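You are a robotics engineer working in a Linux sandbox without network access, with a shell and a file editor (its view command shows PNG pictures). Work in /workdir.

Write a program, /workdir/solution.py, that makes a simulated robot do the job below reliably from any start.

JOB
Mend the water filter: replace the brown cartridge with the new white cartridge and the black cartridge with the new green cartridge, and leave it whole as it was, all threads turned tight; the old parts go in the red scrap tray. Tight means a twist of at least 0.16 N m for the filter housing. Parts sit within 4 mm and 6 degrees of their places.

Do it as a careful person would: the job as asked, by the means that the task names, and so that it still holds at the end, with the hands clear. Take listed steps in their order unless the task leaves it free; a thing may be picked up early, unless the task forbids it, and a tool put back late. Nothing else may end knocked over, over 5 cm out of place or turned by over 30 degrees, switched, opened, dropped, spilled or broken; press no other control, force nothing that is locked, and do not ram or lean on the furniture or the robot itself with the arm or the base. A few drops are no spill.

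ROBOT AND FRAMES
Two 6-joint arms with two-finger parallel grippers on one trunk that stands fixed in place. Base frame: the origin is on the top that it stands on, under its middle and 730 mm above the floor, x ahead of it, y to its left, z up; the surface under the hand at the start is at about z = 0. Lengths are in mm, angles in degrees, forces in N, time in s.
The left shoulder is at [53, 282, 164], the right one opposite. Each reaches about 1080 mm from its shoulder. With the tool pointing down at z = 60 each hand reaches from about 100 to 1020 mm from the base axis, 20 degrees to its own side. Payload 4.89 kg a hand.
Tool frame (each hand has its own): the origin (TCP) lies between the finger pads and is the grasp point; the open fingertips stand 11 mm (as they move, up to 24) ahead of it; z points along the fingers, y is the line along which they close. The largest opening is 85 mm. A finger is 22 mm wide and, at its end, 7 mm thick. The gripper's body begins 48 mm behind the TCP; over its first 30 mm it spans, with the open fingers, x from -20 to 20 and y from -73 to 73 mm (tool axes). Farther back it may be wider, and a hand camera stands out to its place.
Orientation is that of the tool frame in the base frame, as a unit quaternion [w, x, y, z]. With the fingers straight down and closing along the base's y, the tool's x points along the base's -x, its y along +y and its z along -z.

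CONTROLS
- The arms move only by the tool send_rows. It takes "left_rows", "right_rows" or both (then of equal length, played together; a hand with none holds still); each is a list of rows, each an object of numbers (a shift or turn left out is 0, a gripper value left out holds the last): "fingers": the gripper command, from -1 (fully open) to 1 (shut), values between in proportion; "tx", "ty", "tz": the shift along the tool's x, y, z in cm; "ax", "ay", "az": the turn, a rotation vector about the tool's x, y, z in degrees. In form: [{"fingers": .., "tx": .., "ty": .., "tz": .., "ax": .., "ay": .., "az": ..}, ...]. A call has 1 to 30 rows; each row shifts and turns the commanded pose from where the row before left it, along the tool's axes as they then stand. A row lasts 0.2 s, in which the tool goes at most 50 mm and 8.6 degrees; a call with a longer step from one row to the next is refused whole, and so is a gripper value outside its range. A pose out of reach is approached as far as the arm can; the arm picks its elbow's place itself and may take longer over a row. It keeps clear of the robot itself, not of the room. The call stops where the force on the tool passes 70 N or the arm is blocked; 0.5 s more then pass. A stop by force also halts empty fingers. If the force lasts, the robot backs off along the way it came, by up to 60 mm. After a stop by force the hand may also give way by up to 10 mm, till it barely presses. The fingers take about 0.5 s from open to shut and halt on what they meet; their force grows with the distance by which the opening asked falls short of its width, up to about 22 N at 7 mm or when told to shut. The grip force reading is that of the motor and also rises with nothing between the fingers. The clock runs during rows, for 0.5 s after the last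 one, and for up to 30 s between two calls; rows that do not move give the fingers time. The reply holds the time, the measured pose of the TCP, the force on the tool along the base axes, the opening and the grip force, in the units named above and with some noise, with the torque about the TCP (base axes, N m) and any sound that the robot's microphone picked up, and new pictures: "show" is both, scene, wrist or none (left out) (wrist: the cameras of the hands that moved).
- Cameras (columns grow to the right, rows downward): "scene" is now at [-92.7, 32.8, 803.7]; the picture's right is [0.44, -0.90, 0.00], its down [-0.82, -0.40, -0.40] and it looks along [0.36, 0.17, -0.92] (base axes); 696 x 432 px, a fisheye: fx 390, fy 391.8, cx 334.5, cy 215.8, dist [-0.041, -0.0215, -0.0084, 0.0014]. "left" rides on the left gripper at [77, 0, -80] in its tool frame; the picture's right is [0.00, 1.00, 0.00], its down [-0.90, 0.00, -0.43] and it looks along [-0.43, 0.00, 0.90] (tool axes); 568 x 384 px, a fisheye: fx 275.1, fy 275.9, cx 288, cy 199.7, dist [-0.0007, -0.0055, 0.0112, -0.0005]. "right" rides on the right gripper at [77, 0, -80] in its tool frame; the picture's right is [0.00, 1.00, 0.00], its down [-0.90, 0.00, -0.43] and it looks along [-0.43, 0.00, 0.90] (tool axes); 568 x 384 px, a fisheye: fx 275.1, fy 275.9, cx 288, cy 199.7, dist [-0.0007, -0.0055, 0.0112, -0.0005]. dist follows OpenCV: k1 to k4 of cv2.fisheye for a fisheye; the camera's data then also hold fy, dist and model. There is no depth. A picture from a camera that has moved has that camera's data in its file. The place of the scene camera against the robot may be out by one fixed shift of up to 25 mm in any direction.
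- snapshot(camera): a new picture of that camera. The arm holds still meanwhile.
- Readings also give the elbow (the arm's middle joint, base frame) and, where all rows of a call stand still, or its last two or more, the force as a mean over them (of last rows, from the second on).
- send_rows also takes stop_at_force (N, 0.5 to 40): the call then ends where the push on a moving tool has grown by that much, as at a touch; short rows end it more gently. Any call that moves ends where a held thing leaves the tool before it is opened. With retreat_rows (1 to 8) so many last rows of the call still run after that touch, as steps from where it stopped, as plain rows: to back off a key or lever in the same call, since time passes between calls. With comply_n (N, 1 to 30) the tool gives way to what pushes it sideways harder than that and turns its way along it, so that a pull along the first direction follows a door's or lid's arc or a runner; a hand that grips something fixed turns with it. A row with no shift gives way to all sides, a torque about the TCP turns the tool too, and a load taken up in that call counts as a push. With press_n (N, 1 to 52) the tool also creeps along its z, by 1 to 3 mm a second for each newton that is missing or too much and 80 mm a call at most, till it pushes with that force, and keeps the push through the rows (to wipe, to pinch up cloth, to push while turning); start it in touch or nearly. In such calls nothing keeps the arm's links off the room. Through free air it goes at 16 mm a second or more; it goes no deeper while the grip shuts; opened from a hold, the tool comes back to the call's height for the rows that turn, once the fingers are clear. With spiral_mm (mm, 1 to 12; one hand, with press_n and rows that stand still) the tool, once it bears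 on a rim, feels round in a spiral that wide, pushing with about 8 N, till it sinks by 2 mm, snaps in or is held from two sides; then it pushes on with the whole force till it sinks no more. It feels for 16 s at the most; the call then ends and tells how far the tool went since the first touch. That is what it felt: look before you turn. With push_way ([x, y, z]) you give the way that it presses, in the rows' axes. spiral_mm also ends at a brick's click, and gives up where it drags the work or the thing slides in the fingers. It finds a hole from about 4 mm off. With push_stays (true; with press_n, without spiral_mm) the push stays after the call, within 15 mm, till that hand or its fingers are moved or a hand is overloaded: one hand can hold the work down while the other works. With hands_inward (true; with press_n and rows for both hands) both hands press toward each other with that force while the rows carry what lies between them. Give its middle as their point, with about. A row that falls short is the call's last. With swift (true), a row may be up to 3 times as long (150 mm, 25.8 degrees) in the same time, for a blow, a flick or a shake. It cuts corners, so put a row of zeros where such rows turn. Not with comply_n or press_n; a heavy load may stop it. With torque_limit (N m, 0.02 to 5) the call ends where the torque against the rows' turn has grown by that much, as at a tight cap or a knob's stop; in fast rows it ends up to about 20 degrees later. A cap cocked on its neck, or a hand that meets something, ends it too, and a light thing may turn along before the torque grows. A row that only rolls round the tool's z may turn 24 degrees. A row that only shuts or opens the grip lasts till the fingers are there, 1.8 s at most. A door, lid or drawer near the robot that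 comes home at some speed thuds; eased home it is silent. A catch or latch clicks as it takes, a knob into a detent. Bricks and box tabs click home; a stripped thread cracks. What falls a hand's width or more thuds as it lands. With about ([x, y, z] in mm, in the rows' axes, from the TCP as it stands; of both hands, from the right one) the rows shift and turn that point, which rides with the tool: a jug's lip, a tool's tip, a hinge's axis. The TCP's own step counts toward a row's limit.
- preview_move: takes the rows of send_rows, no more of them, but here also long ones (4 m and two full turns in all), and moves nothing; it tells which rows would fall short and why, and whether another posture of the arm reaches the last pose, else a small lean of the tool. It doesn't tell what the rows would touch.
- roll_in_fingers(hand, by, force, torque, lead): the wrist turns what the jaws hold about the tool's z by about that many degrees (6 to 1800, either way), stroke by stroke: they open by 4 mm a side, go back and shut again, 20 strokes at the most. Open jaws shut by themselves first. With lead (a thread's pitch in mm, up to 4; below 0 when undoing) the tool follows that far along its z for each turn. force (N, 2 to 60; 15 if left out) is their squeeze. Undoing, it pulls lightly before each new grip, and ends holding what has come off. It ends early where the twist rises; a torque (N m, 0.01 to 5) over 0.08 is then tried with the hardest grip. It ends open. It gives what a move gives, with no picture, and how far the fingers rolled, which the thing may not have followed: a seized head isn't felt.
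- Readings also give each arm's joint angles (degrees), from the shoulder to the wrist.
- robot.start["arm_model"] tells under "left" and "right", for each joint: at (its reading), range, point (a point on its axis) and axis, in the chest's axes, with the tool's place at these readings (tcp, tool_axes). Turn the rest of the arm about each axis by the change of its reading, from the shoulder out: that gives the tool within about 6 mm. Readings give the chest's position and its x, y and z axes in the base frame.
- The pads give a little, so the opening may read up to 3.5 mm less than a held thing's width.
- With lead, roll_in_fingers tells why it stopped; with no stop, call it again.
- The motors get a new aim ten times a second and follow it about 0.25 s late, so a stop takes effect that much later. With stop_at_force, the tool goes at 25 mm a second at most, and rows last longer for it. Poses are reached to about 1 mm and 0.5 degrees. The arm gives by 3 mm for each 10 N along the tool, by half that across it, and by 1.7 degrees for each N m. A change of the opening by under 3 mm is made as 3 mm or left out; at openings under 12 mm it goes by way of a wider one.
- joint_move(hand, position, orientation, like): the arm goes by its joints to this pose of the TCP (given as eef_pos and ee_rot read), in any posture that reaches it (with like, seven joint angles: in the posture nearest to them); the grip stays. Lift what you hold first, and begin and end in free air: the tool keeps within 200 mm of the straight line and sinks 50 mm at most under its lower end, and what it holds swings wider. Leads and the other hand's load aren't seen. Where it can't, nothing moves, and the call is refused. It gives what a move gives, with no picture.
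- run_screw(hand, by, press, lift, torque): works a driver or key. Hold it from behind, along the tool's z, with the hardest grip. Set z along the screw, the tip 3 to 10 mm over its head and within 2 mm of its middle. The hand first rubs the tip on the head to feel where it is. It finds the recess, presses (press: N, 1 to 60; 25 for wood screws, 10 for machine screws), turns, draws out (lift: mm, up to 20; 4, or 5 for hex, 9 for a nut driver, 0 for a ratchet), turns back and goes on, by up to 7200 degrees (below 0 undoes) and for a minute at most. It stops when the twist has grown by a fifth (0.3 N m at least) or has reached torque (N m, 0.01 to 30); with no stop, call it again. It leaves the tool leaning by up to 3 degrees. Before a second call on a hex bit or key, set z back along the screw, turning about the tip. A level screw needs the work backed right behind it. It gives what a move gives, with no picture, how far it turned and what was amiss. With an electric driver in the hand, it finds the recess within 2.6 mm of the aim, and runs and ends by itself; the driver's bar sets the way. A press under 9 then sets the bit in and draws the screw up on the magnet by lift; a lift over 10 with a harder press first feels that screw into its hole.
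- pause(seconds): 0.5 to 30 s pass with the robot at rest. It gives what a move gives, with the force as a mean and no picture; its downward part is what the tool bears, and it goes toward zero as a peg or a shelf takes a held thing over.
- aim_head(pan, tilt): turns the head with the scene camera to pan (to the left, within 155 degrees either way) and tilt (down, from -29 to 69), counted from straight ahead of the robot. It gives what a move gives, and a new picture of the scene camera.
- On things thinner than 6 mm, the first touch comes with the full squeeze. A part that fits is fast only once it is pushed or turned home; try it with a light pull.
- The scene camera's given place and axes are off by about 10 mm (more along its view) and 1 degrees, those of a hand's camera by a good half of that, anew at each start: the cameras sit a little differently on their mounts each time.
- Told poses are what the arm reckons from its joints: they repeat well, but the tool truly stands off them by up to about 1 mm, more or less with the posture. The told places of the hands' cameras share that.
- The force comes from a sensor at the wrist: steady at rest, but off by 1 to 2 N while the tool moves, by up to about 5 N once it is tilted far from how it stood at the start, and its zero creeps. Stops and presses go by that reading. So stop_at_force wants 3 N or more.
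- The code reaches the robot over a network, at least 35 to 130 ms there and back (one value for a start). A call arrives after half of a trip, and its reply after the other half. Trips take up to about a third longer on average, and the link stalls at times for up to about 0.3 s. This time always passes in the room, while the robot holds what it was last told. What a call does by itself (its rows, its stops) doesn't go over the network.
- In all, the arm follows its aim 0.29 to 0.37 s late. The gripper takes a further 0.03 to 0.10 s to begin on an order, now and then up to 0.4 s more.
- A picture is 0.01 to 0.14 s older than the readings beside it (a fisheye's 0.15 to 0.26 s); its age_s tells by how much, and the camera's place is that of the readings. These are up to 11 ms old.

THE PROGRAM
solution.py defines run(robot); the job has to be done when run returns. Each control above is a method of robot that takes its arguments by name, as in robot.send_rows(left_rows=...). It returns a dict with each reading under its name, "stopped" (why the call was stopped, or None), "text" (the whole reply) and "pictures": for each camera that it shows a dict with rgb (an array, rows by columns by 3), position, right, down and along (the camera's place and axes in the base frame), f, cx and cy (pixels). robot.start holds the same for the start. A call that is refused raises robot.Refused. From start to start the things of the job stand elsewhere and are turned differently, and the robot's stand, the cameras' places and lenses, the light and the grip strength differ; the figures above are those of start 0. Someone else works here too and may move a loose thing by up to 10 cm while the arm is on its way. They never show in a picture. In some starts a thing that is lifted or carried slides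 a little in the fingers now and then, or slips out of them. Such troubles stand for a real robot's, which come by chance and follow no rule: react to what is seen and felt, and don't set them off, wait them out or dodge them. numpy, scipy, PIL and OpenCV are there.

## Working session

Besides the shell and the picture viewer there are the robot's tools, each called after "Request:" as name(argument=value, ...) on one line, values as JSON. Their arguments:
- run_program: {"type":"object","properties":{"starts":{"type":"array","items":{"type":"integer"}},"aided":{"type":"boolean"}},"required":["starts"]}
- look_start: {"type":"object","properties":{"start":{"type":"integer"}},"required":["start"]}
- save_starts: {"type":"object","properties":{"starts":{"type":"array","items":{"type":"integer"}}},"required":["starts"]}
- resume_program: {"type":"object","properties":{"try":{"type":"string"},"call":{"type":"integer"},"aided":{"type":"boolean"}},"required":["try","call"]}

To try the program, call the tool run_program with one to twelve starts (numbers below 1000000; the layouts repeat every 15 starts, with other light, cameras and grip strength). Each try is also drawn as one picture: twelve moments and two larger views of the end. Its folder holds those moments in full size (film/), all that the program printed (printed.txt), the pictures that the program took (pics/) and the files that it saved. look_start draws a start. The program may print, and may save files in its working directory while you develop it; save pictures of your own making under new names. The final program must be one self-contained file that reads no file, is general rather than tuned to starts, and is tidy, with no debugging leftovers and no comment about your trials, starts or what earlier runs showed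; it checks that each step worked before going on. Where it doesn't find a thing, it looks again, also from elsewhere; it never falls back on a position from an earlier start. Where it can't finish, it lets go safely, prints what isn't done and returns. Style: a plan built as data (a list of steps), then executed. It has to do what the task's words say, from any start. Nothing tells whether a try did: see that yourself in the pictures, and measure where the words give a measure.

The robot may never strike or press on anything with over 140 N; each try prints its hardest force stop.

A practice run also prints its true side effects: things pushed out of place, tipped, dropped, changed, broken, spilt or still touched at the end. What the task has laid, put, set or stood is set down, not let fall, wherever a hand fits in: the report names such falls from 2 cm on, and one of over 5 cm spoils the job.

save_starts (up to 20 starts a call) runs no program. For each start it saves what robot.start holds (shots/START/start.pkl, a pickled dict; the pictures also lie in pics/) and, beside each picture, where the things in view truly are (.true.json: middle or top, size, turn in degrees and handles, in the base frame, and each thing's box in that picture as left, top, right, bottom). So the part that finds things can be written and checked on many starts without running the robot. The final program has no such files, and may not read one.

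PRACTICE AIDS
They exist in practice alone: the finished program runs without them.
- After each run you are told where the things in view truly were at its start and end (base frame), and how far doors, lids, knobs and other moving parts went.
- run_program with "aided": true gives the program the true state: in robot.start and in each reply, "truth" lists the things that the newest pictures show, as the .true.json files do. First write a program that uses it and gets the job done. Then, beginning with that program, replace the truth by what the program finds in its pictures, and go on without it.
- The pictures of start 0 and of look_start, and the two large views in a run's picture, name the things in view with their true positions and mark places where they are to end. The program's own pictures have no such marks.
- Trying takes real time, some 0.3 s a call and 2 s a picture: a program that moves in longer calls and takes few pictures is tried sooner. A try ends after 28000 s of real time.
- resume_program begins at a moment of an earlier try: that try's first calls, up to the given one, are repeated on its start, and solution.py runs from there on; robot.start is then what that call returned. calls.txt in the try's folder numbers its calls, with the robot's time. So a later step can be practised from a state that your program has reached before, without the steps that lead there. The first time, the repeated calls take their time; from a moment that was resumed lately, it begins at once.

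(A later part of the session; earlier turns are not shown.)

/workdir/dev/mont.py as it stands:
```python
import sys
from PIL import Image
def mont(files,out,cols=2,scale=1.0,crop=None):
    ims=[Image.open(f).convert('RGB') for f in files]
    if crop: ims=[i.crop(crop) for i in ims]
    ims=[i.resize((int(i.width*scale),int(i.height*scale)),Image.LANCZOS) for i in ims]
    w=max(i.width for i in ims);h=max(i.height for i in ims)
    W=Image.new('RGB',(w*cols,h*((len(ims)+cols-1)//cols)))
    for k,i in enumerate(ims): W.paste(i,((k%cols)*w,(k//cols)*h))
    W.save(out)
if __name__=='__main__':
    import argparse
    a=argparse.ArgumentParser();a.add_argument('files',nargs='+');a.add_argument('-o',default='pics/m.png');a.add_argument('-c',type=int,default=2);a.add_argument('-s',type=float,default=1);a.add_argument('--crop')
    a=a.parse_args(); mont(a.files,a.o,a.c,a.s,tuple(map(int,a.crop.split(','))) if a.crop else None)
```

Request:
run_program(starts=[0,4,5,6,8,9,10,11,12,13,14], aided=true)

```text
start 0: the program ran to its end; ended at 29 s after 10 calls; force stops 0; side effects: none; picture: runs/008_start0/film.png
truly, at the start (base frame, mm): white cartridge middle [592.0, -331.0, 60.0], turned -174.0 degrees; green cartridge middle [461.0, -173.0, 60.0], turned -120.0 degrees; pink cartridge middle [475.0, 125.0, 96.0], turned 90.0 degrees; filter housing middle [475.0, -55.0, 111.0], turned 90.0 degrees; filter housing middle [475.0, 35.0, 111.0], turned 90.0 degrees; filter housing middle [475.0, 125.0, 111.0], turned 90.0 degrees; brown cartridge middle [475.0, -55.0, 96.0], turned 90.0 degrees; black cartridge middle [475.0, 35.0, 96.0], turned 90.0 degrees; purifier scrap top [475.0, 370.0, 16.0], turned 90.0 degrees; red scrap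 tray middle [475.0, 370.0, 30.0], turned 90.0 degrees; water filter base middle [475.0, 56.0, 75.0], turned 90.0 degrees; grey board middle [475.0, 55.0, 10.0], turned 90.0 degrees
truly, at the end (base frame, mm): white cartridge middle [592.0, -331.0, 60.0], turned -174.0 degrees; green cartridge middle [461.0, -173.0, 60.0], turned -120.0 degrees; pink cartridge middle [475.0, 125.0, 96.0], turned 90.0 degrees; filter housing middle [475.0, -55.0, 111.0], turned 90.0 degrees; filter housing middle [475.0, 35.0, 111.0], turned 90.0 degrees; filter housing middle [475.0, 125.0, 111.0], turned 90.0 degrees; brown cartridge middle [475.0, -55.0, 96.0], turned 90.0 degrees; black cartridge middle [475.0, 35.0, 96.0], turned 90.0 degrees; purifier scrap top [475.0, 370.0, 16.0], turned 90.0 degrees; water filter base middle [475.0, 56.0, 75.0], turned 90.0 degrees; grey board middle [475.0, 55.0, 10.0], turned 90.0 degrees
 t 2.5 [429.6, 268.0, 630.1] [ 0.  -0.3  0. ] F [-0.4, -0.7, -0.3] T [0.11, -0.04, 0.0] w 85.0 0.0  
A t 6.2 [529.9, -5.2, 379.6] [ 0.2 25.   0.2] F [1.6, -0.1, -1.9] T [0.01, 0.3, 0.04] w 85.0 0.0  
E t 8.4 [520.3, 34.8, 229.9] [ 0.2 50.1  0.3] F [0.7, 1.8, -3.1] T [-0.15, 0.37, 0.29] w 85.0 0.0  
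F t 11.1 [474.5, 34.8, 230.6] [-0.1  0.   0. ] F [-0.2, 0.7, -0.4] T [-0.1, -0.04, 0.0] w 85.0 0.2  
D t 14.6 [475.5, 54.5, 259.8] [ -0.1  -0.1 -79.9] F [0.4, 0.1, -0.6] T [-0.02, 0.04, 0.0] w 85.0 0.1  
G t 18.4 [475.2, -25.3, 299.1] [ 0.1 -0.2 10. ] F [0.1, 0.4, 0.8] T [-0.07, 0.02, 0.0] w 85.0 0.0  
B t 21.7 [475.3, -25.2, 249.1] [ 0.2 -0.  90.2] F [0.1, 0.5, 0.6] T [-0.08, 0.01, 0.01] w 85.0 0.0  
C t 25.2 [474.5, 35.1, 238.8] [ -0.1  -0.2 175.1] F [-0.7, -0.1, -0.4] T [0.02, -0.11, 0.01] w 85.0 0.0  
H t 28.8 [500.1, -115.1, 399.1] [-0.1 20.  90.1] F [0.2, 0.0, -0.4] T [0.03, 0.01, -0.05] w 85.0 0.0

start 4: the program ran to its end; ended at 29 s after 10 calls; force stops 0; side effects: none; picture: runs/008_start4/film.png
truly, at the start (base frame, mm): white cartridge middle [424.0, -292.0, 60.0], turned -117.0 degrees; green cartridge middle [607.0, -252.0, 60.0], turned -167.0 degrees; pink cartridge middle [475.0, 25.0, 96.0], turned 90.0 degrees; filter housing middle [475.0, -155.0, 111.0], turned 90.0 degrees; filter housing middle [475.0, -65.0, 111.0], turned 90.0 degrees; filter housing middle [475.0, 25.0, 111.0], turned 90.0 degrees; brown cartridge middle [475.0, -155.0, 96.0], turned 90.0 degrees; black cartridge middle [475.0, -65.0, 96.0], turned 90.0 degrees; purifier scrap top [475.0, 270.0, 16.0], turned 90.0 degrees; red scrap tray middle [475.0, 270.0, 30.0], turned 90.0 degrees; water filter base middle [475.0, -43.0, 75.0], turned 90.0 degrees; grey board middle [475.0, -45.0, 10.0], turned 90.0 degrees
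truly, at the end (base frame, mm): white cartridge middle [424.0, -292.0, 60.0], turned -117.0 degrees; green cartridge middle [607.0, -252.0, 60.0], turned -167.0 degrees; pink cartridge middle [475.0, 25.0, 96.0], turned 90.0 degrees; filter housing middle [475.0, -155.0, 111.0], turned 90.0 degrees; filter housing middle [475.0, -65.0, 111.0], turned 90.0 degrees; filter housing middle [475.0, 25.0, 111.0], turned 90.0 degrees; brown cartridge middle [475.0, -155.0, 96.0], turned 90.0 degrees; black cartridge middle [475.0, -65.0, 96.0], turned 90.0 degrees; purifier scrap top [475.0, 270.0, 16.0], turned 90.0 degrees; water filter base middle [475.0, -43.0, 75.0], turned 90.0 degrees; grey board middle [475.0, -45.0, 10.0], turned 90.0 degrees
 t 2.3 [429.5, 266.2, 629.8] [-0.1 -0.3  0. ] F [-0.3, 0.1, -0.4] T [-0.01, -0.03, 0.01] w 85.1 0.1  
A t 6.0 [529.7, -105.0, 379.7] [ 0.  25.1 -0.3] F [0.0, -1.0, -0.8] T [0.12, 0.06, -0.05] w 85.1 0.0  
E t 8.1 [520.1, -65.3, 229.8] [-0.2 50.2 -0.1] F [-0.7, -0.6, -0.3] T [0.04, -0.01, -0.06] w 85.1 0.0  
F t 10.9 [474.8, -64.8, 230.1] [-0.1  0.   0. ] F [0.0, 0.0, -0.1] T [0.01, 0.01, 0.01] w 85.1 0.0  
D t 14.4 [475.1, -44.7, 259.7] [ -0.   -0.2 -79.9] F [0.1, -0.4, -0.1] T [0.05, 0.01, 0.02] w 85.1 0.1  
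G t 18.2 [474.7, -124.9, 299.2] [-0.2 -0.2 10.1] F [-0.2, 0.6, 0.0] T [-0.09, -0.01, 0.01] w 85.1 0.0  
B t 21.6 [475.1, -124.6, 249.4] [ 0.2  0.3 89.7] F [-0.1, -0.1, 0.4] T [0.0, -0.01, 0.01] w 85.1 0.0  
C t 25.1 [474.7, -65.1, 239.3] [  0.1  -0.1 175. ] F [0.1, -0.2, 0.5] T [0.02, 0.01, 0.01] w 85.1 0.0  
H t 28.8 [499.9, -215.2, 399.6] [-0.2 20.2 89.9] F [-0.5, 0.8, -0.9] T [-0.19, -0.05, 0.04] w 85.1 0.0

start 5: the program ran to its end; ended at 28 s after 10 calls; force stops 0; side effects: none; picture: runs/008_start5/film.png
truly, at the start (base frame, mm): white cartridge middle [593.0, -82.0, 60.0], turned 15.0 degrees; green cartridge middle [485.0, -206.0, 60.0], turned -151.0 degrees; pink cartridge middle [475.0, 125.0, 96.0], turned 90.0 degrees; filter housing middle [475.0, -55.0, 111.0], turned 90.0 degrees; filter housing middle [475.0, 35.0, 111.0], turned 90.0 degrees; filter housing middle [475.0, 125.0, 111.0], turned 90.0 degrees; brown cartridge middle [475.0, -55.0, 96.0], turned 90.0 degrees; black cartridge middle [475.0, 35.0, 96.0], turned 90.0 degrees; purifier scrap top [475.0, 370.0, 16.0], turned 90.0 degrees; red scrap tray middle [475.0, 370.0, 30.0], turned 90.0 degrees; water filter base middle [475.0, 56.0, 75.0], turned 90.0 degrees; grey board middle [475.0, 55.0, 10.0], turned 90.0 degrees
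truly, at the end (base frame, mm): white cartridge middle [593.0, -82.0, 60.0], turned 15.0 degrees; green cartridge middle [485.0, -206.0, 60.0], turned -151.0 degrees; pink cartridge middle [475.0, 125.0, 96.0], turned 90.0 degrees; filter housing middle [475.0, -55.0, 111.0], turned 90.0 degrees; filter housing middle [475.0, 35.0, 111.0], turned 90.0 degrees; filter housing middle [475.0, 125.0, 111.0], turned 90.0 degrees; brown cartridge middle [475.0, -55.0, 96.0], turned 90.0 degrees; black cartridge middle [475.0, 35.0, 96.0], turned 90.0 degrees; purifier scrap top [475.0, 370.0, 16.0], turned 90.0 degrees; water filter base middle [475.0, 56.0, 75.0], turned 90.0 degrees; grey board middle [475.0, 55.0, 10.0], turned 90.0 degrees
 t 1.9 [432.8, 275.1, 629.8] [ 0.1 -0.3 -0.1] F [0.3, 0.1, -0.2] T [0.02, 0.07, -0.02] w 85.3 0.0  
A t 5.5 [530.3, -5.1, 379.7] [ 0.3 25.   0.2] F [-2.0, 0.0, 1.5] T [-0.06, -0.42, 0.02] w 85.3 0.0  
E t 7.6 [519.9, 34.7, 230.3] [ 0.1 49.8  0.2] F [-2.3, -1.2, 0.7] T [0.0, -0.39, -0.05] w 85.3 0.0  
F t 10.3 [475.0, 34.4, 230.2] [0.3 0.1 0.1] F [-0.5, 0.4, 0.7] T [-0.07, -0.08, -0.01] w 85.3 0.0  
D t 13.8 [475.0, 55.5, 259.4] [ -0.1  -0.1 -80. ] F [0.1, -0.4, 0.4] T [0.03, 0.02, -0.02] w 85.3 0.0  
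G t 17.5 [475.0, -25.2, 299.2] [ 0.2 -0.1  9.8] F [-1.2, 0.5, -0.2] T [-0.09, -0.18, 0.0] w 85.3 0.0  
B t 20.8 [475.1, -25.2, 249.3] [ 0.2  0.  90. ] F [-1.1, 0.8, 0.1] T [-0.15, -0.16, 0.0] w 85.3 0.1  
C t 24.3 [474.9, 34.8, 239.6] [  0.   -0.3 175. ] F [-0.7, 0.0, 0.4] T [-0.03, -0.11, -0.02] w 85.3 0.0  
H t 27.8 [500.1, -114.8, 399.2] [-0.1 20.  90.2] F [-0.4, 0.3, 1.9] T [0.04, -0.02, -0.01] w 85.3 0.0

start 6: the program ran to its end; ended at 29 s after 10 calls; force stops 0; side effects: none; picture: runs/008_start6/film.png
truly, at the start (base frame, mm): white cartridge middle [516.0, -449.0, 60.0], turned -37.0 degrees; green cartridge middle [612.0, -255.0, 60.0], turned -143.0 degrees; pink cartridge middle [475.0, 25.0, 96.0], turned 90.0 degrees; filter housing middle [475.0, -155.0, 111.0], turned 90.0 degrees; filter housing middle [475.0, -65.0, 111.0], turned 90.0 degrees; filter housing middle [475.0, 25.0, 111.0], turned 90.0 degrees; brown cartridge middle [475.0, -155.0, 96.0], turned 90.0 degrees; black cartridge middle [475.0, -65.0, 96.0], turned 90.0 degrees; purifier scrap top [475.0, 270.0, 16.0], turned 90.0 degrees; red scrap tray middle [475.0, 270.0, 30.0], turned 90.0 degrees; water filter base middle [475.0, -44.0, 75.0], turned 90.0 degrees; grey board middle [475.0, -45.0, 10.0], turned 90.0 degrees; filter leaflet middle [175.0, -78.0, 133.0], turned 87.0 degrees
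truly, at the end (base frame, mm): white cartridge middle [516.0, -449.0, 60.0], turned -37.0 degrees; green cartridge middle [612.0, -255.0, 60.0], turned -143.0 degrees; pink cartridge middle [475.0, 25.0, 96.0], turned 90.0 degrees; filter housing middle [475.0, -155.0, 111.0], turned 90.0 degrees; filter housing middle [475.0, -65.0, 111.0], turned 90.0 degrees; filter housing middle [475.0, 25.0, 111.0], turned 90.0 degrees; brown cartridge middle [475.0, -155.0, 96.0], turned 90.0 degrees; black cartridge middle [475.0, -65.0, 96.0], turned 90.0 degrees; purifier scrap top [475.0, 270.0, 16.0], turned 90.0 degrees; water filter base middle [475.0, -44.0, 75.0], turned 90.0 degrees; grey board middle [475.0, -45.0, 10.0], turned 90.0 degrees
 t 2.5 [429.7, 266.5, 629.3] [-0.1 -0.3  0. ] F [-0.3, 0.2, 0.0] T [-0.03, -0.02, -0.01] w 85.1 0.1  
A t 6.1 [529.9, -104.9, 379.3] [ 0.3 25.   0.3] F [-0.1, 0.0, -0.6] T [-0.04, 0.05, 0.03] w 85.1 0.1  
E t 8.3 [519.6, -64.6, 229.2] [-0.3 50.2 -0.4] F [0.3, 1.1, 0.3] T [-0.14, 0.05, 0.18] w 85.1 0.1  ['the right upper arm leant on something, up to 7 N']
F t 11.0 [475.1, -64.9, 230.3] [-0.1  0.1 -0.2] F [0.8, -0.3, 0.3] T [0.04, 0.12, 0.0] w 85.1 0.1  ['the right upper arm leant on something, up to 6 N']
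D t 14.6 [475.1, -45.2, 259.8] [ -0.1  -0.1 -80. ] F [1.6, 0.5, -0.6] T [-0.08, 0.24, 0.0] w 85.1 0.1  
G t 18.3 [474.6, -125.1, 299.6] [ 0.2 -0.1  9.9] F [-0.1, 0.4, -0.3] T [-0.07, 0.0, 0.0] w 85.1 0.0  
B t 21.9 [474.8, -124.7, 249.0] [-0.1 -0.1 89.8] F [0.2, 0.5, 0.0] T [-0.09, 0.04, 0.02] w 85.1 0.1  
C t 25.4 [475.2, -65.2, 239.8] [  0.1   0.  175. ] F [0.3, -0.1, -0.8] T [0.0, 0.04, 0.01] w 85.1 0.1  
H t 29.0 [500.2, -215.0, 399.5] [ 0.  19.9 90.3] F [0.5, 0.4, 0.0] T [-0.08, 0.09, -0.05] w 85.1 0.0

start 8: the program ran to its end; ended at 29 s after 10 calls; force stops 0; side effects: none; picture: runs/008_start8/film.png
truly, at the start (base frame, mm): white cartridge middle [579.0, -297.0, 60.0], turned -145.0 degrees; green cartridge middle [571.0, -33.0, 60.0], turned -9.0 degrees; pink cartridge middle [475.0, 25.0, 96.0], turned 90.0 degrees; filter housing middle [475.0, -155.0, 111.0], turned 90.0 degrees; filter housing middle [475.0, -65.0, 111.0], turned 90.0 degrees; filter housing middle [475.0, 25.0, 111.0], turned 90.0 degrees; brown cartridge middle [475.0, -155.0, 96.0], turned 90.0 degrees; black cartridge middle [475.0, -65.0, 96.0], turned 90.0 degrees; purifier scrap top [475.0, 270.0, 16.0], turned 90.0 degrees; red scrap tray middle [475.0, 270.0, 30.0], turned 90.0 degrees; water filter base middle [475.0, -44.0, 75.0], turned 90.0 degrees; grey board middle [475.0, -45.0, 10.0], turned 90.0 degrees
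truly, at the end (base frame, mm): white cartridge middle [579.0, -297.0, 60.0], turned -145.0 degrees; green cartridge middle [571.0, -33.0, 60.0], turned -9.0 degrees; pink cartridge middle [475.0, 25.0, 96.0], turned 90.0 degrees; filter housing middle [475.0, -155.0, 111.0], turned 90.0 degrees; filter housing middle [475.0, -65.0, 111.0], turned 90.0 degrees; filter housing middle [475.0, 25.0, 111.0], turned 90.0 degrees; brown cartridge middle [475.0, -155.0, 96.0], turned 90.0 degrees; black cartridge middle [475.0, -65.0, 96.0], turned 90.0 degrees; purifier scrap top [475.0, 270.0, 16.0], turned 90.0 degrees; water filter base middle [475.0, -44.0, 75.0], turned 90.0 degrees; grey board middle [475.0, -45.0, 10.0], turned 90.0 degrees
 t 2.2 [428.6, 266.8, 630.2] [-0.1 -0.2  0. ] F [0.5, 0.2, -0.8] T [-0.01, 0.11, 0.01] w 85.2 0.0  
A t 5.7 [530.3, -104.8, 380.2] [ 0.1 25.1  0.2] F [-0.1, 0.7, -0.1] T [-0.11, -0.04, 0.03] w 85.2 0.0  
E t 7.9 [519.8, -64.8, 230.0] [-0.2 50.1 -0.1] F [0.9, 1.9, 0.7] T [-0.2, -0.04, 0.16] w 85.2 0.0  ['the right upper arm leant on something, up to 39 N', 'hardest press of base, trunk or arm so far: 39 N']
F t 10.7 [475.3, -65.0, 230.5] [-0.1  0.2 -0.1] F [0.1, 0.2, -0.1] T [-0.03, 0.03, 0.0] w 85.2 0.1  ['the right upper arm leant on something, up to 7 N', 'hardest press of base, trunk or arm so far: 39 N']
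D t 14.2 [475.1, -45.3, 259.7] [ -0.1   0.2 -79.8] F [0.1, -0.3, -0.4] T [0.04, 0.02, -0.01] w 85.2 0.1  ['hardest press of base, trunk or arm so far: 39 N']
G t 18.0 [475.1, -125.2, 298.9] [-0.2  0.1 10.2] F [-0.3, 0.3, 0.0] T [-0.03, -0.03, 0.0] w 85.2 0.0  ['hardest press of base, trunk or arm so far: 39 N']
B t 21.4 [475.4, -125.0, 249.4] [ 0.2  0.2 90. ] F [-0.1, 0.1, 1.3] T [-0.01, -0.01, 0.0] w 85.2 0.0  ['hardest press of base, trunk or arm so far: 39 N']
C t 25.0 [474.9, -65.8, 239.2] [  0.2   0.1 175. ] F [-0.7, 0.2, 0.7] T [-0.05, -0.09, 0.0] w 85.2 0.1  ['hardest press of base, trunk or arm so far: 39 N']
H t 28.6 [500.2, -215.2, 399.2] [-0.  19.8 90.2] F [-0.5, 1.7, -0.7] T [-0.27, -0.03, 0.02] w 85.2 0.1  ['hardest press of base, trunk or arm so far: 39 N']

start 9: the program ran to its end; ended at 29 s after 10 calls; force stops 0; side effects: none; picture: runs/008_start9/film.png
truly, at the start (base frame, mm): white cartridge middle [534.0, -398.0, 60.0], turned -76.0 degrees; green cartridge middle [573.0, -114.0, 60.0], turned 133.0 degrees; pink cartridge middle [475.0, 75.0, 96.0], turned 90.0 degrees; filter housing middle [475.0, -105.0, 111.0], turned 90.0 degrees; filter housing middle [475.0, -15.0, 111.0], turned 90.0 degrees; filter housing middle [475.0, 75.0, 111.0], turned 90.0 degrees; brown cartridge middle [475.0, -105.0, 96.0], turned 90.0 degrees; black cartridge middle [475.0, -15.0, 96.0], turned 90.0 degrees; purifier scrap top [475.0, 320.0, 16.0], turned 90.0 degrees; red scrap tray middle [475.0, 320.0, 30.0], turned 90.0 degrees; water filter base middle [475.0, 6.0, 75.0], turned 90.0 degrees; grey board middle [475.0, 5.0, 10.0], turned 90.0 degrees
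truly, at the end (base frame, mm): white cartridge middle [534.0, -398.0, 60.0], turned -76.0 degrees; green cartridge middle [573.0, -114.0, 60.0], turned 133.0 degrees; pink cartridge middle [475.0, 75.0, 96.0], turned 90.0 degrees; filter housing middle [475.0, -105.0, 111.0], turned 90.0 degrees; filter housing middle [475.0, -15.0, 111.0], turned 90.0 degrees; filter housing middle [475.0, 75.0, 111.0], turned 90.0 degrees; brown cartridge middle [475.0, -105.0, 96.0], turned 90.0 degrees; black cartridge middle [475.0, -15.0, 96.0], turned 90.0 degrees; purifier scrap top [475.0, 320.0, 16.0], turned 90.0 degrees; water filter base middle [475.0, 6.0, 75.0], turned 90.0 degrees; grey board middle [475.0, 5.0, 10.0], turned 90.0 degrees
 t 1.9 [429.3, 266.0, 629.6] [-0.1 -0.3  0. ] F [-0.5, 0.2, -0.3] T [-0.01, -0.05, -0.01] w 85.3 0.1  
A t 6.0 [529.6, -54.9, 380.3] [-0.1 24.8 -0. ] F [0.0, 0.1, 0.5] T [-0.02, -0.04, -0.01] w 85.3 0.1  
E t 8.1 [520.0, -15.1, 230.0] [ 0.  50.1  0. ] F [-0.2, 1.3, 1.4] T [-0.13, -0.15, 0.1] w 85.3 0.1  
F t 10.9 [475.2, -15.5, 230.4] [ 0.1 -0.   0.1] F [0.0, -0.3, 0.4] T [0.03, 0.01, 0.0] w 85.3 0.1  
D t 14.5 [475.1, 5.0, 259.7] [  0.1  -0.1 -80. ] F [-0.4, -0.5, 0.4] T [0.07, -0.05, -0.01] w 85.3 0.0  
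G t 18.2 [475.0, -74.8, 299.3] [-0.2 -0.2  9.9] F [0.1, -0.2, 0.4] T [0.04, 0.02, -0.01] w 85.3 0.1  
B t 21.6 [474.9, -74.8, 249.1] [ 0.  0. 90.] F [-0.5, 0.0, 0.7] T [0.01, -0.06, 0.0] w 85.3 0.0  
C t 25.2 [474.5, -14.9, 239.3] [  0.2  -0.1 174.8] F [0.1, -1.2, 0.3] T [0.17, 0.02, 0.01] w 85.3 0.0  
H t 28.7 [500.2, -164.8, 399.0] [-0. 20. 90.] F [-0.2, 0.7, -0.2] T [-0.11, 0.0, 0.03] w 85.3 0.1

start 10: the program ran to its end; ended at 29 s after 10 calls; force stops 0; side effects: none; picture: runs/008_start10/film.png
truly, at the start (base frame, mm): white cartridge middle [435.0, -245.0, 60.0], turned 93.0 degrees; green cartridge middle [438.0, -183.0, 60.0], turned -15.0 degrees; pink cartridge middle [475.0, 125.0, 96.0], turned 90.0 degrees; filter housing middle [475.0, -55.0, 111.0], turned 90.0 degrees; filter housing middle [475.0, 35.0, 111.0], turned 90.0 degrees; filter housing middle [475.0, 125.0, 111.0], turned 90.0 degrees; brown cartridge middle [475.0, -55.0, 96.0], turned 90.0 degrees; black cartridge middle [475.0, 35.0, 96.0], turned 90.0 degrees; purifier scrap top [475.0, 370.0, 16.0], turned 90.0 degrees; red scrap tray middle [475.0, 370.0, 30.0], turned 90.0 degrees; water filter base middle [475.0, 56.0, 75.0], turned 90.0 degrees; grey board middle [475.0, 55.0, 10.0], turned 90.0 degrees
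truly, at the end (base frame, mm): white cartridge middle [435.0, -245.0, 60.0], turned 93.0 degrees; green cartridge middle [438.0, -183.0, 60.0], turned -15.0 degrees; pink cartridge middle [475.0, 125.0, 96.0], turned 90.0 degrees; filter housing middle [475.0, -55.0, 111.0], turned 90.0 degrees; filter housing middle [475.0, 35.0, 111.0], turned 90.0 degrees; filter housing middle [475.0, 125.0, 111.0], turned 90.0 degrees; brown cartridge middle [475.0, -55.0, 96.0], turned 90.0 degrees; black cartridge middle [475.0, 35.0, 96.0], turned 90.0 degrees; purifier scrap top [475.0, 370.0, 16.0], turned 90.0 degrees; water filter base middle [475.0, 56.0, 75.0], turned 90.0 degrees; grey board middle [475.0, 55.0, 10.0], turned 90.0 degrees
 t 2.2 [451.9, 341.3, 630.1] [ 0.  -0.2 -0.1] F [0.2, 0.3, 0.6] T [-0.05, 0.05, 0.0] w 85.2 0.1  
A t 5.8 [529.5, -5.3, 379.7] [ 0.2 24.7  0.2] F [0.5, -1.0, 0.2] T [0.12, 0.05, -0.02] w 85.2 0.0  
E t 7.9 [520.0, 35.1, 230.2] [ 0.2 50.1  0.3] F [1.9, -0.3, 0.8] T [0.05, 0.1, 0.04] w 85.2 0.1  ['the right upper arm leant on something, up to 5 N']
F t 10.8 [475.3, 34.8, 230.1] [0.1 0.1 0. ] F [-0.2, -0.1, 0.0] T [0.03, -0.02, 0.0] w 85.2 0.0  
D t 14.3 [474.9, 54.6, 259.7] [  0.1   0.1 -79.8] F [-0.5, -0.2, -0.3] T [0.02, -0.06, -0.01] w 85.2 0.0  
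G t 18.1 [474.6, -24.7, 299.1] [-0.2 -0.1 10.1] F [-0.3, 0.0, -0.2] T [0.0, -0.02, 0.0] w 85.2 0.0  
B t 21.5 [474.6, -24.9, 248.9] [-0.1  0.1 90.1] F [0.0, -0.4, 0.9] T [0.07, -0.01, 0.0] w 85.2 0.1  
C t 25.1 [474.6, 34.6, 239.4] [  0.1   0.1 175. ] F [-0.8, -0.9, 0.3] T [0.14, -0.12, 0.0] w 85.2 0.1  
H t 28.7 [499.8, -115.1, 398.8] [ 0.  20.  90.1] F [-0.2, 0.3, -0.1] T [-0.05, -0.04, 0.01] w 85.2 0.0

start 11: the program ran to its end; ended at 27 s after 10 calls; force stops 0; side effects: none; picture: runs/008_start11/film.png
truly, at the start (base frame, mm): white cartridge middle [608.0, -323.0, 60.0], turned 166.0 degrees; green cartridge middle [462.0, -192.0, 60.0], turned 125.0 degrees; pink cartridge middle [475.0, 125.0, 96.0], turned 90.0 degrees; filter housing middle [475.0, -55.0, 111.0], turned 90.0 degrees; filter housing middle [475.0, 35.0, 111.0], turned 90.0 degrees; filter housing middle [475.0, 125.0, 111.0], turned 90.0 degrees; brown cartridge middle [475.0, -55.0, 96.0], turned 90.0 degrees; black cartridge middle [475.0, 35.0, 96.0], turned 90.0 degrees; purifier scrap top [475.0, 370.0, 16.0], turned 90.0 degrees; water filter base middle [475.0, 56.0, 75.0], turned 90.0 degrees; red scrap tray middle [475.0, 370.0, 30.0], turned 90.0 degrees; grey board middle [475.0, 55.0, 10.0], turned 90.0 degrees
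truly, at the end (base frame, mm): white cartridge middle [608.0, -323.0, 60.0], turned 166.0 degrees; green cartridge middle [462.0, -192.0, 60.0], turned 125.0 degrees; pink cartridge middle [475.0, 125.0, 96.0], turned 90.0 degrees; filter housing middle [475.0, -55.0, 111.0], turned 90.0 degrees; filter housing middle [475.0, 35.0, 111.0], turned 90.0 degrees; filter housing middle [475.0, 125.0, 111.0], turned 90.0 degrees; brown cartridge middle [475.0, -55.0, 96.0], turned 90.0 degrees; black cartridge middle [475.0, 35.0, 96.0], turned 90.0 degrees; purifier scrap top [475.0, 370.0, 16.0], turned 90.0 degrees; water filter base middle [475.0, 56.0, 75.0], turned 90.0 degrees; grey board middle [475.0, 55.0, 10.0], turned 90.0 degrees; filter leaflet middle [193.0, -27.0, 133.0], turned 88.0 degrees
 t 2.1 [428.5, 266.9, 630.8] [-0.1 -0.3  0. ] F [0.9, -0.5, -0.2] T [0.03, 0.14, 0.01] w 85.1 0.0  
A t 5.4 [529.4, -4.7, 379.1] [-0.2 25.1  0.1] F [-0.6, -1.6, 0.0] T [0.21, -0.06, -0.09] w 85.1 0.1  
E t 6.9 [520.9, 25.6, 275.0] [-0.  42.6  0.2] F [-0.4, -1.5, -1.5] T [0.14, 0.13, -0.14] w 85.1 0.0 stopped in row 5 (right hand): the arm was blocked (upper arm on something  ['the right upper arm leant on something, up to 78 N', 'hardest press of base, trunk or arm so far: 77 N', 'stops so far: 1']
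F t 9.4 [474.9, 35.5, 229.8] [-0.   0.3 -0.1] F [0.1, -0.7, 0.6] T [0.11, 0.04, 0.01] w 85.1 0.0  ['the right upper arm leant on something, up to 46 N', 'hardest press of base, trunk or arm so far: 77 N', 'stops so far: 1']
D t 12.9 [474.6, 55.0, 259.7] [ -0.1  -0.1 -79.9] F [-0.2, -1.4, 0.3] T [0.19, -0.02, -0.02] w 85.1 0.1  ['hardest press of base, trunk or arm so far: 77 N', 'stops so far: 1']
G t 16.6 [474.5, -25.1, 299.5] [-0.2  0.  10. ] F [-0.1, -0.4, 0.4] T [0.06, 0.0, 0.02] w 85.1 0.0  ['hardest press of base, trunk or arm so far: 77 N', 'stops so far: 1']
B t 19.9 [474.7, -25.2, 248.8] [ 0.   0.2 90.1] F [0.3, 0.2, 0.7] T [-0.03, 0.05, 0.03] w 85.1 0.1  ['hardest press of base, trunk or arm so far: 77 N', 'stops so far: 1']
C t 23.4 [474.6, 35.2, 239.4] [  0.2   0.  175. ] F [0.4, -1.8, 0.4] T [0.25, 0.05, 0.01] w 85.1 0.0  ['hardest press of base, trunk or arm so far: 77 N', 'stops so far: 1']
H t 26.9 [499.8, -115.2, 399.3] [-0.2 19.9 90.1] F [-1.4, -0.7, -0.8] T [0.09, -0.2, 0.06] w 85.1 0.0  ['hardest press of base, trunk or arm so far: 77 N', 'stops so far: 1']

start 12: the program ran to its end; ended at 29 s after 10 calls; force stops 0; side effects: none; picture: runs/008_start12/film.png
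truly, at the start (base frame, mm): white cartridge middle [514.0, -208.0, 60.0], turned 58.0 degrees; green cartridge middle [379.0, 93.0, 60.0], turned -61.0 degrees; pink cartridge middle [475.0, 125.0, 96.0], turned 90.0 degrees; filter housing middle [475.0, -55.0, 111.0], turned 90.0 degrees; filter housing middle [475.0, 35.0, 111.0], turned 90.0 degrees; filter housing middle [475.0, 125.0, 111.0], turned 90.0 degrees; brown cartridge middle [475.0, -55.0, 96.0], turned 90.0 degrees; black cartridge middle [475.0, 35.0, 96.0], turned 90.0 degrees; purifier scrap top [475.0, 370.0, 16.0], turned 90.0 degrees; red scrap tray middle [475.0, 370.0, 30.0], turned 90.0 degrees; water filter base middle [475.0, 56.0, 75.0], turned 90.0 degrees; grey board middle [475.0, 55.0, 10.0], turned 90.0 degrees
truly, at the end (base frame, mm): white cartridge middle [514.0, -208.0, 60.0], turned 58.0 degrees; green cartridge middle [379.0, 93.0, 60.0], turned -61.0 degrees; pink cartridge middle [475.0, 125.0, 96.0], turned 90.0 degrees; filter housing middle [475.0, -55.0, 111.0], turned 90.0 degrees; filter housing middle [475.0, 35.0, 111.0], turned 90.0 degrees; filter housing middle [475.0, 125.0, 111.0], turned 90.0 degrees; brown cartridge middle [475.0, -55.0, 96.0], turned 90.0 degrees; black cartridge middle [475.0, 35.0, 96.0], turned 90.0 degrees; purifier scrap top [475.0, 370.0, 16.0], turned 90.0 degrees; water filter base middle [475.0, 56.0, 75.0], turned 90.0 degrees; grey board middle [475.0, 55.0, 10.0], turned 90.0 degrees; filter leaflet middle [192.0, -50.0, 133.0], turned 95.0 degrees
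 t 2.1 [434.7, 282.1, 630.3] [ 0.  -0.3  0. ] F [0.1, 0.2, 0.0] T [-0.02, 0.04, 0.0] w 85.1 0.1  
A t 5.8 [529.7, -5.6, 379.8] [-0.2 25.1  0.1] F [-1.0, -0.8, 0.3] T [0.13, -0.15, -0.02] w 85.1 0.1  
E t 8.1 [518.6, 35.6, 231.9] [-0.2 49.8  0. ] F [-1.6, -1.3, 1.0] T [0.16, -0.24, -0.08] w 85.1 0.0  ['the right upper arm leant on something, up to 65 N', 'hardest press of base, trunk or arm so far: 65 N']
F t 10.8 [474.8, 34.8, 230.4] [0.3 0.1 0.2] F [0.5, 0.0, 0.0] T [0.01, 0.09, 0.0] w 85.1 0.0  ['the right upper arm leant on something, up to 50 N', 'hardest press of base, trunk or arm so far: 65 N']
D t 14.4 [474.8, 54.4, 260.0] [ -0.   -0.2 -80.1] F [-0.3, -0.3, -0.4] T [0.03, -0.04, -0.01] w 85.1 0.0  ['hardest press of base, trunk or arm so far: 65 N']
G t 18.2 [474.7, -25.1, 298.9] [ 0.2 -0.1 10. ] F [-0.2, 0.4, -0.1] T [-0.05, -0.01, 0.0] w 85.1 0.1  ['hardest press of base, trunk or arm so far: 65 N']
B t 21.5 [474.6, -25.3, 249.2] [-0.2  0.  90. ] F [-0.2, -0.2, 0.3] T [0.03, -0.02, 0.0] w 85.1 0.0  ['hardest press of base, trunk or arm so far: 65 N']
C t 25.1 [474.7, 34.6, 239.1] [  0.    0.  174.8] F [0.2, -0.7, -0.1] T [0.09, 0.03, 0.0] w 85.1 0.1  ['hardest press of base, trunk or arm so far: 65 N']
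H t 28.7 [499.9, -114.9, 399.0] [ 0.  19.9 90.3] F [0.1, 0.2, -1.3] T [-0.08, 0.04, -0.01] w 85.1 0.0  ['hardest press of base, trunk or arm so far: 65 N']

start 13: the program ran to its end; ended at 28 s after 10 calls; force stops 0; side effects: none; picture: runs/008_start13/film.png
truly, at the start (base frame, mm): white cartridge middle [501.0, -241.0, 60.0], turned -36.0 degrees; green cartridge middle [591.0, -228.0, 60.0], turned 135.0 degrees; pink cartridge middle [475.0, 125.0, 96.0], turned 90.0 degrees; filter housing middle [475.0, -55.0, 111.0], turned 90.0 degrees; filter housing middle [475.0, 35.0, 111.0], turned 90.0 degrees; filter housing middle [475.0, 125.0, 111.0], turned 90.0 degrees; brown cartridge middle [475.0, -55.0, 96.0], turned 90.0 degrees; black cartridge middle [475.0, 35.0, 96.0], turned 90.0 degrees; purifier scrap top [475.0, 370.0, 16.0], turned 90.0 degrees; red scrap tray middle [475.0, 370.0, 30.0], turned 90.0 degrees; water filter base middle [475.0, 56.0, 75.0], turned 90.0 degrees; grey board middle [475.0, 55.0, 10.0], turned 90.0 degrees
truly, at the end (base frame, mm): white cartridge middle [501.0, -241.0, 60.0], turned -36.0 degrees; green cartridge middle [591.0, -228.0, 60.0], turned 135.0 degrees; pink cartridge middle [475.0, 125.0, 96.0], turned 90.0 degrees; filter housing middle [475.0, -55.0, 111.0], turned 90.0 degrees; filter housing middle [475.0, 35.0, 111.0], turned 90.0 degrees; filter housing middle [475.0, 125.0, 111.0], turned 90.0 degrees; brown cartridge middle [475.0, -55.0, 96.0], turned 90.0 degrees; black cartridge middle [475.0, 35.0, 96.0], turned 90.0 degrees; purifier scrap top [475.0, 370.0, 16.0], turned 90.0 degrees; water filter base middle [475.0, 56.0, 75.0], turned 90.0 degrees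; grey board middle [475.0, 55.0, 10.0], turned 90.0 degrees
 t 2.3 [450.3, 334.5, 629.8] [ 0.  -0.3  0. ] F [-0.1, 0.8, 0.0] T [-0.11, 0.0, -0.02] w 85.2 0.0  
A t 5.8 [529.4, -5.4, 380.3] [ 0.2 25.   0.2] F [0.2, -0.7, -0.7] T [0.06, 0.03, -0.07] w 85.2 0.0  
E t 7.9 [519.8, 35.2, 230.4] [-0.  49.7  0.2] F [0.1, -1.4, -0.8] T [0.05, 0.09, -0.21] w 85.2 0.1  ['the right upper arm leant on something, up to 5 N']
F t 10.6 [474.7, 34.8, 230.6] [0. 0. 0.] F [0.0, 0.1, 0.0] T [-0.02, -0.02, 0.0] w 85.2 0.0  
D t 14.1 [474.7, 54.8, 260.1] [ -0.   -0.2 -79.8] F [0.4, -0.3, -0.3] T [0.03, 0.03, -0.02] w 85.2 0.1  
G t 17.8 [474.3, -25.2, 299.6] [ 0.2 -0.2  9.9] F [0.4, 0.2, -0.5] T [-0.05, 0.06, 0.0] w 85.2 0.1  
B t 21.1 [474.4, -25.0, 249.0] [ 0.   0.  90.2] F [0.4, 0.1, 0.5] T [-0.03, 0.04, 0.0] w 85.2 0.0  
C t 24.6 [474.4, 34.9, 239.3] [ -0.2  -0.1 175. ] F [0.0, -0.5, -0.1] T [0.05, -0.01, 0.0] w 85.2 0.1  
H t 28.1 [499.6, -114.8, 399.1] [-0.1 20.  90.1] F [0.1, -1.1, 0.0] T [0.13, 0.02, -0.02] w 85.2 0.1

start 14: the program ran to its end; ended at 28 s after 10 calls; force stops 0; side effects: none; picture: runs/008_start14/film.png
truly, at the start (base frame, mm): white cartridge middle [386.0, -202.0, 60.0], turned -4.0 degrees; green cartridge middle [606.0, -414.0, 60.0], turned 89.0 degrees; pink cartridge middle [475.0, 25.0, 96.0], turned 90.0 degrees; filter housing middle [475.0, -155.0, 111.0], turned 90.0 degrees; filter housing middle [475.0, -65.0, 111.0], turned 90.0 degrees; filter housing middle [475.0, 25.0, 111.0], turned 90.0 degrees; brown cartridge middle [475.0, -155.0, 96.0], turned 90.0 degrees; black cartridge middle [475.0, -65.0, 96.0], turned 90.0 degrees; purifier scrap top [475.0, 270.0, 16.0], turned 90.0 degrees; red scrap tray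 middle [475.0, 270.0, 30.0], turned 90.0 degrees; water filter base middle [475.0, -43.0, 75.0], turned 90.0 degrees; grey board middle [475.0, -45.0, 10.0], turned 90.0 degrees
truly, at the end (base frame, mm): white cartridge middle [386.0, -202.0, 60.0], turned -4.0 degrees; green cartridge middle [606.0, -414.0, 60.0], turned 89.0 degrees; pink cartridge middle [475.0, 25.0, 96.0], turned 90.0 degrees; filter housing middle [475.0, -155.0, 111.0], turned 90.0 degrees; filter housing middle [475.0, -65.0, 111.0], turned 90.0 degrees; filter housing middle [475.0, 25.0, 111.0], turned 90.0 degrees; brown cartridge middle [475.0, -155.0, 96.0], turned 90.0 degrees; black cartridge middle [475.0, -65.0, 96.0], turned 90.0 degrees; purifier scrap top [475.0, 270.0, 16.0], turned 90.0 degrees; water filter base middle [475.0, -43.0, 75.0], turned 90.0 degrees; grey board middle [475.0, -45.0, 10.0], turned 90.0 degrees
 t 2.1 [429.2, 266.6, 629.8] [-0.  -0.2  0.1] F [0.2, 0.0, -0.6] T [0.0, 0.03, 0.0] w 85.3 0.0  
A t 5.4 [529.9, -105.0, 380.2] [ 0.  25.1 -0.3] F [0.6, 0.0, 1.1] T [-0.04, -0.01, 0.02] w 85.3 0.0  
E t 7.5 [519.4, -64.8, 230.0] [ 0.2 50.2  0.2] F [0.7, -0.1, 2.0] T [-0.03, -0.18, 0.09] w 85.3 0.1  ['the right upper arm leant on something, up to 14 N']
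F t 10.2 [474.9, -65.1, 230.2] [-0.   0.1 -0.1] F [0.5, 0.5, 0.2] T [-0.11, 0.09, 0.0] w 85.3 0.1  ['the right upper arm leant on something, up to 13 N']
D t 13.7 [475.0, -44.9, 260.0] [  0.1  -0.1 -80.2] F [0.2, 0.4, 0.0] T [-0.09, 0.05, -0.03] w 85.3 0.0  
G t 17.4 [474.6, -125.0, 299.4] [-0.  -0.2 10.1] F [-0.1, 0.2, 0.6] T [-0.07, -0.02, -0.04] w 85.3 0.1  
B t 20.8 [474.7, -124.7, 249.2] [ 0.2 -0.1 89.8] F [0.1, 0.2, 0.6] T [-0.04, 0.03, 0.04] w 85.3 0.1  
C t 24.3 [475.1, -65.2, 239.7] [ -0.2  -0.1 174.8] F [0.5, 0.0, 0.0] T [-0.03, 0.05, -0.01] w 85.3 0.1  
H t 27.8 [500.1, -215.0, 398.9] [-0.1 20.1 90.1] F [0.7, -0.9, -0.3] T [0.06, 0.11, -0.08] w 85.3 0.0
```

```bash
cd /workdir; ls runs; ls runs/008_start0 runs/008_start0/pics
```

```text
002_start0
003_start0
004_start0
005_start0
006_start0
007_start0
008_start0
008_start10
008_start11
008_start12
008_start13
008_start14
008_start4
008_start5
008_start6
008_start8
008_start9
runs/008_start0:
calls.txt
film
film.png
log.json
pics
printed.txt
solution.py

runs/008_start0/pics:
000_left.json
000_left.png
000_right.json
000_right.png
000_scene.json
000_scene.png
002_scene.json
002_scene.png
003_right.json
003_right.png
004_right.json
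004_right.png
005_right.json
005_right.png
007_right.json
007_right.png
008_right.json
008_right.png
010_right.json
010_right.png
011_right.json
011_right.png
013_right.json
013_right.png
```

```bash
cd /workdir; python3 dev/mont.py $(for s in 4 5 6 8 9 10 11 12 14; do ls runs/008_start$s/pics/*right.png | sed -n 2p; done) -c 3 -s 0.8; python3 - <<'EOF'
import json,glob
for s in (0,4,5,6,8,9,10,11,12,13,14):
    L=json.load(open(f'/workdir/runs/008_start{s}/log.json'))
    print(s,sorted({(tuple(t['centre'][:2]),t['yaw']) for e in L for t in e['truth'] if 'leaflet' in t['name']}))
EOF
```

```text
0 [((192.0, 130.0), 88.0)]
4 [((181.0, -2.0), 85.0)]
5 [((178.0, 17.0), 86.0)]
6 [((175.0, -78.0), 87.0), ((197.0, -77.0), 92.0)]
8 [((195.0, -30.0), 91.0)]
9 [((174.0, 107.0), 92.0)]
10 [((183.0, 8.0), 85.0)]
11 [((186.0, -31.0), 87.0), ((190.0, -29.0), 88.0), ((193.0, -27.0), 88.0)]
12 [((189.0, -50.0), 95.0), ((192.0, -50.0), 95.0)]
13 [((176.0, 11.0), 88.0)]
14 [((181.0, -41.0), 95.0)]
```

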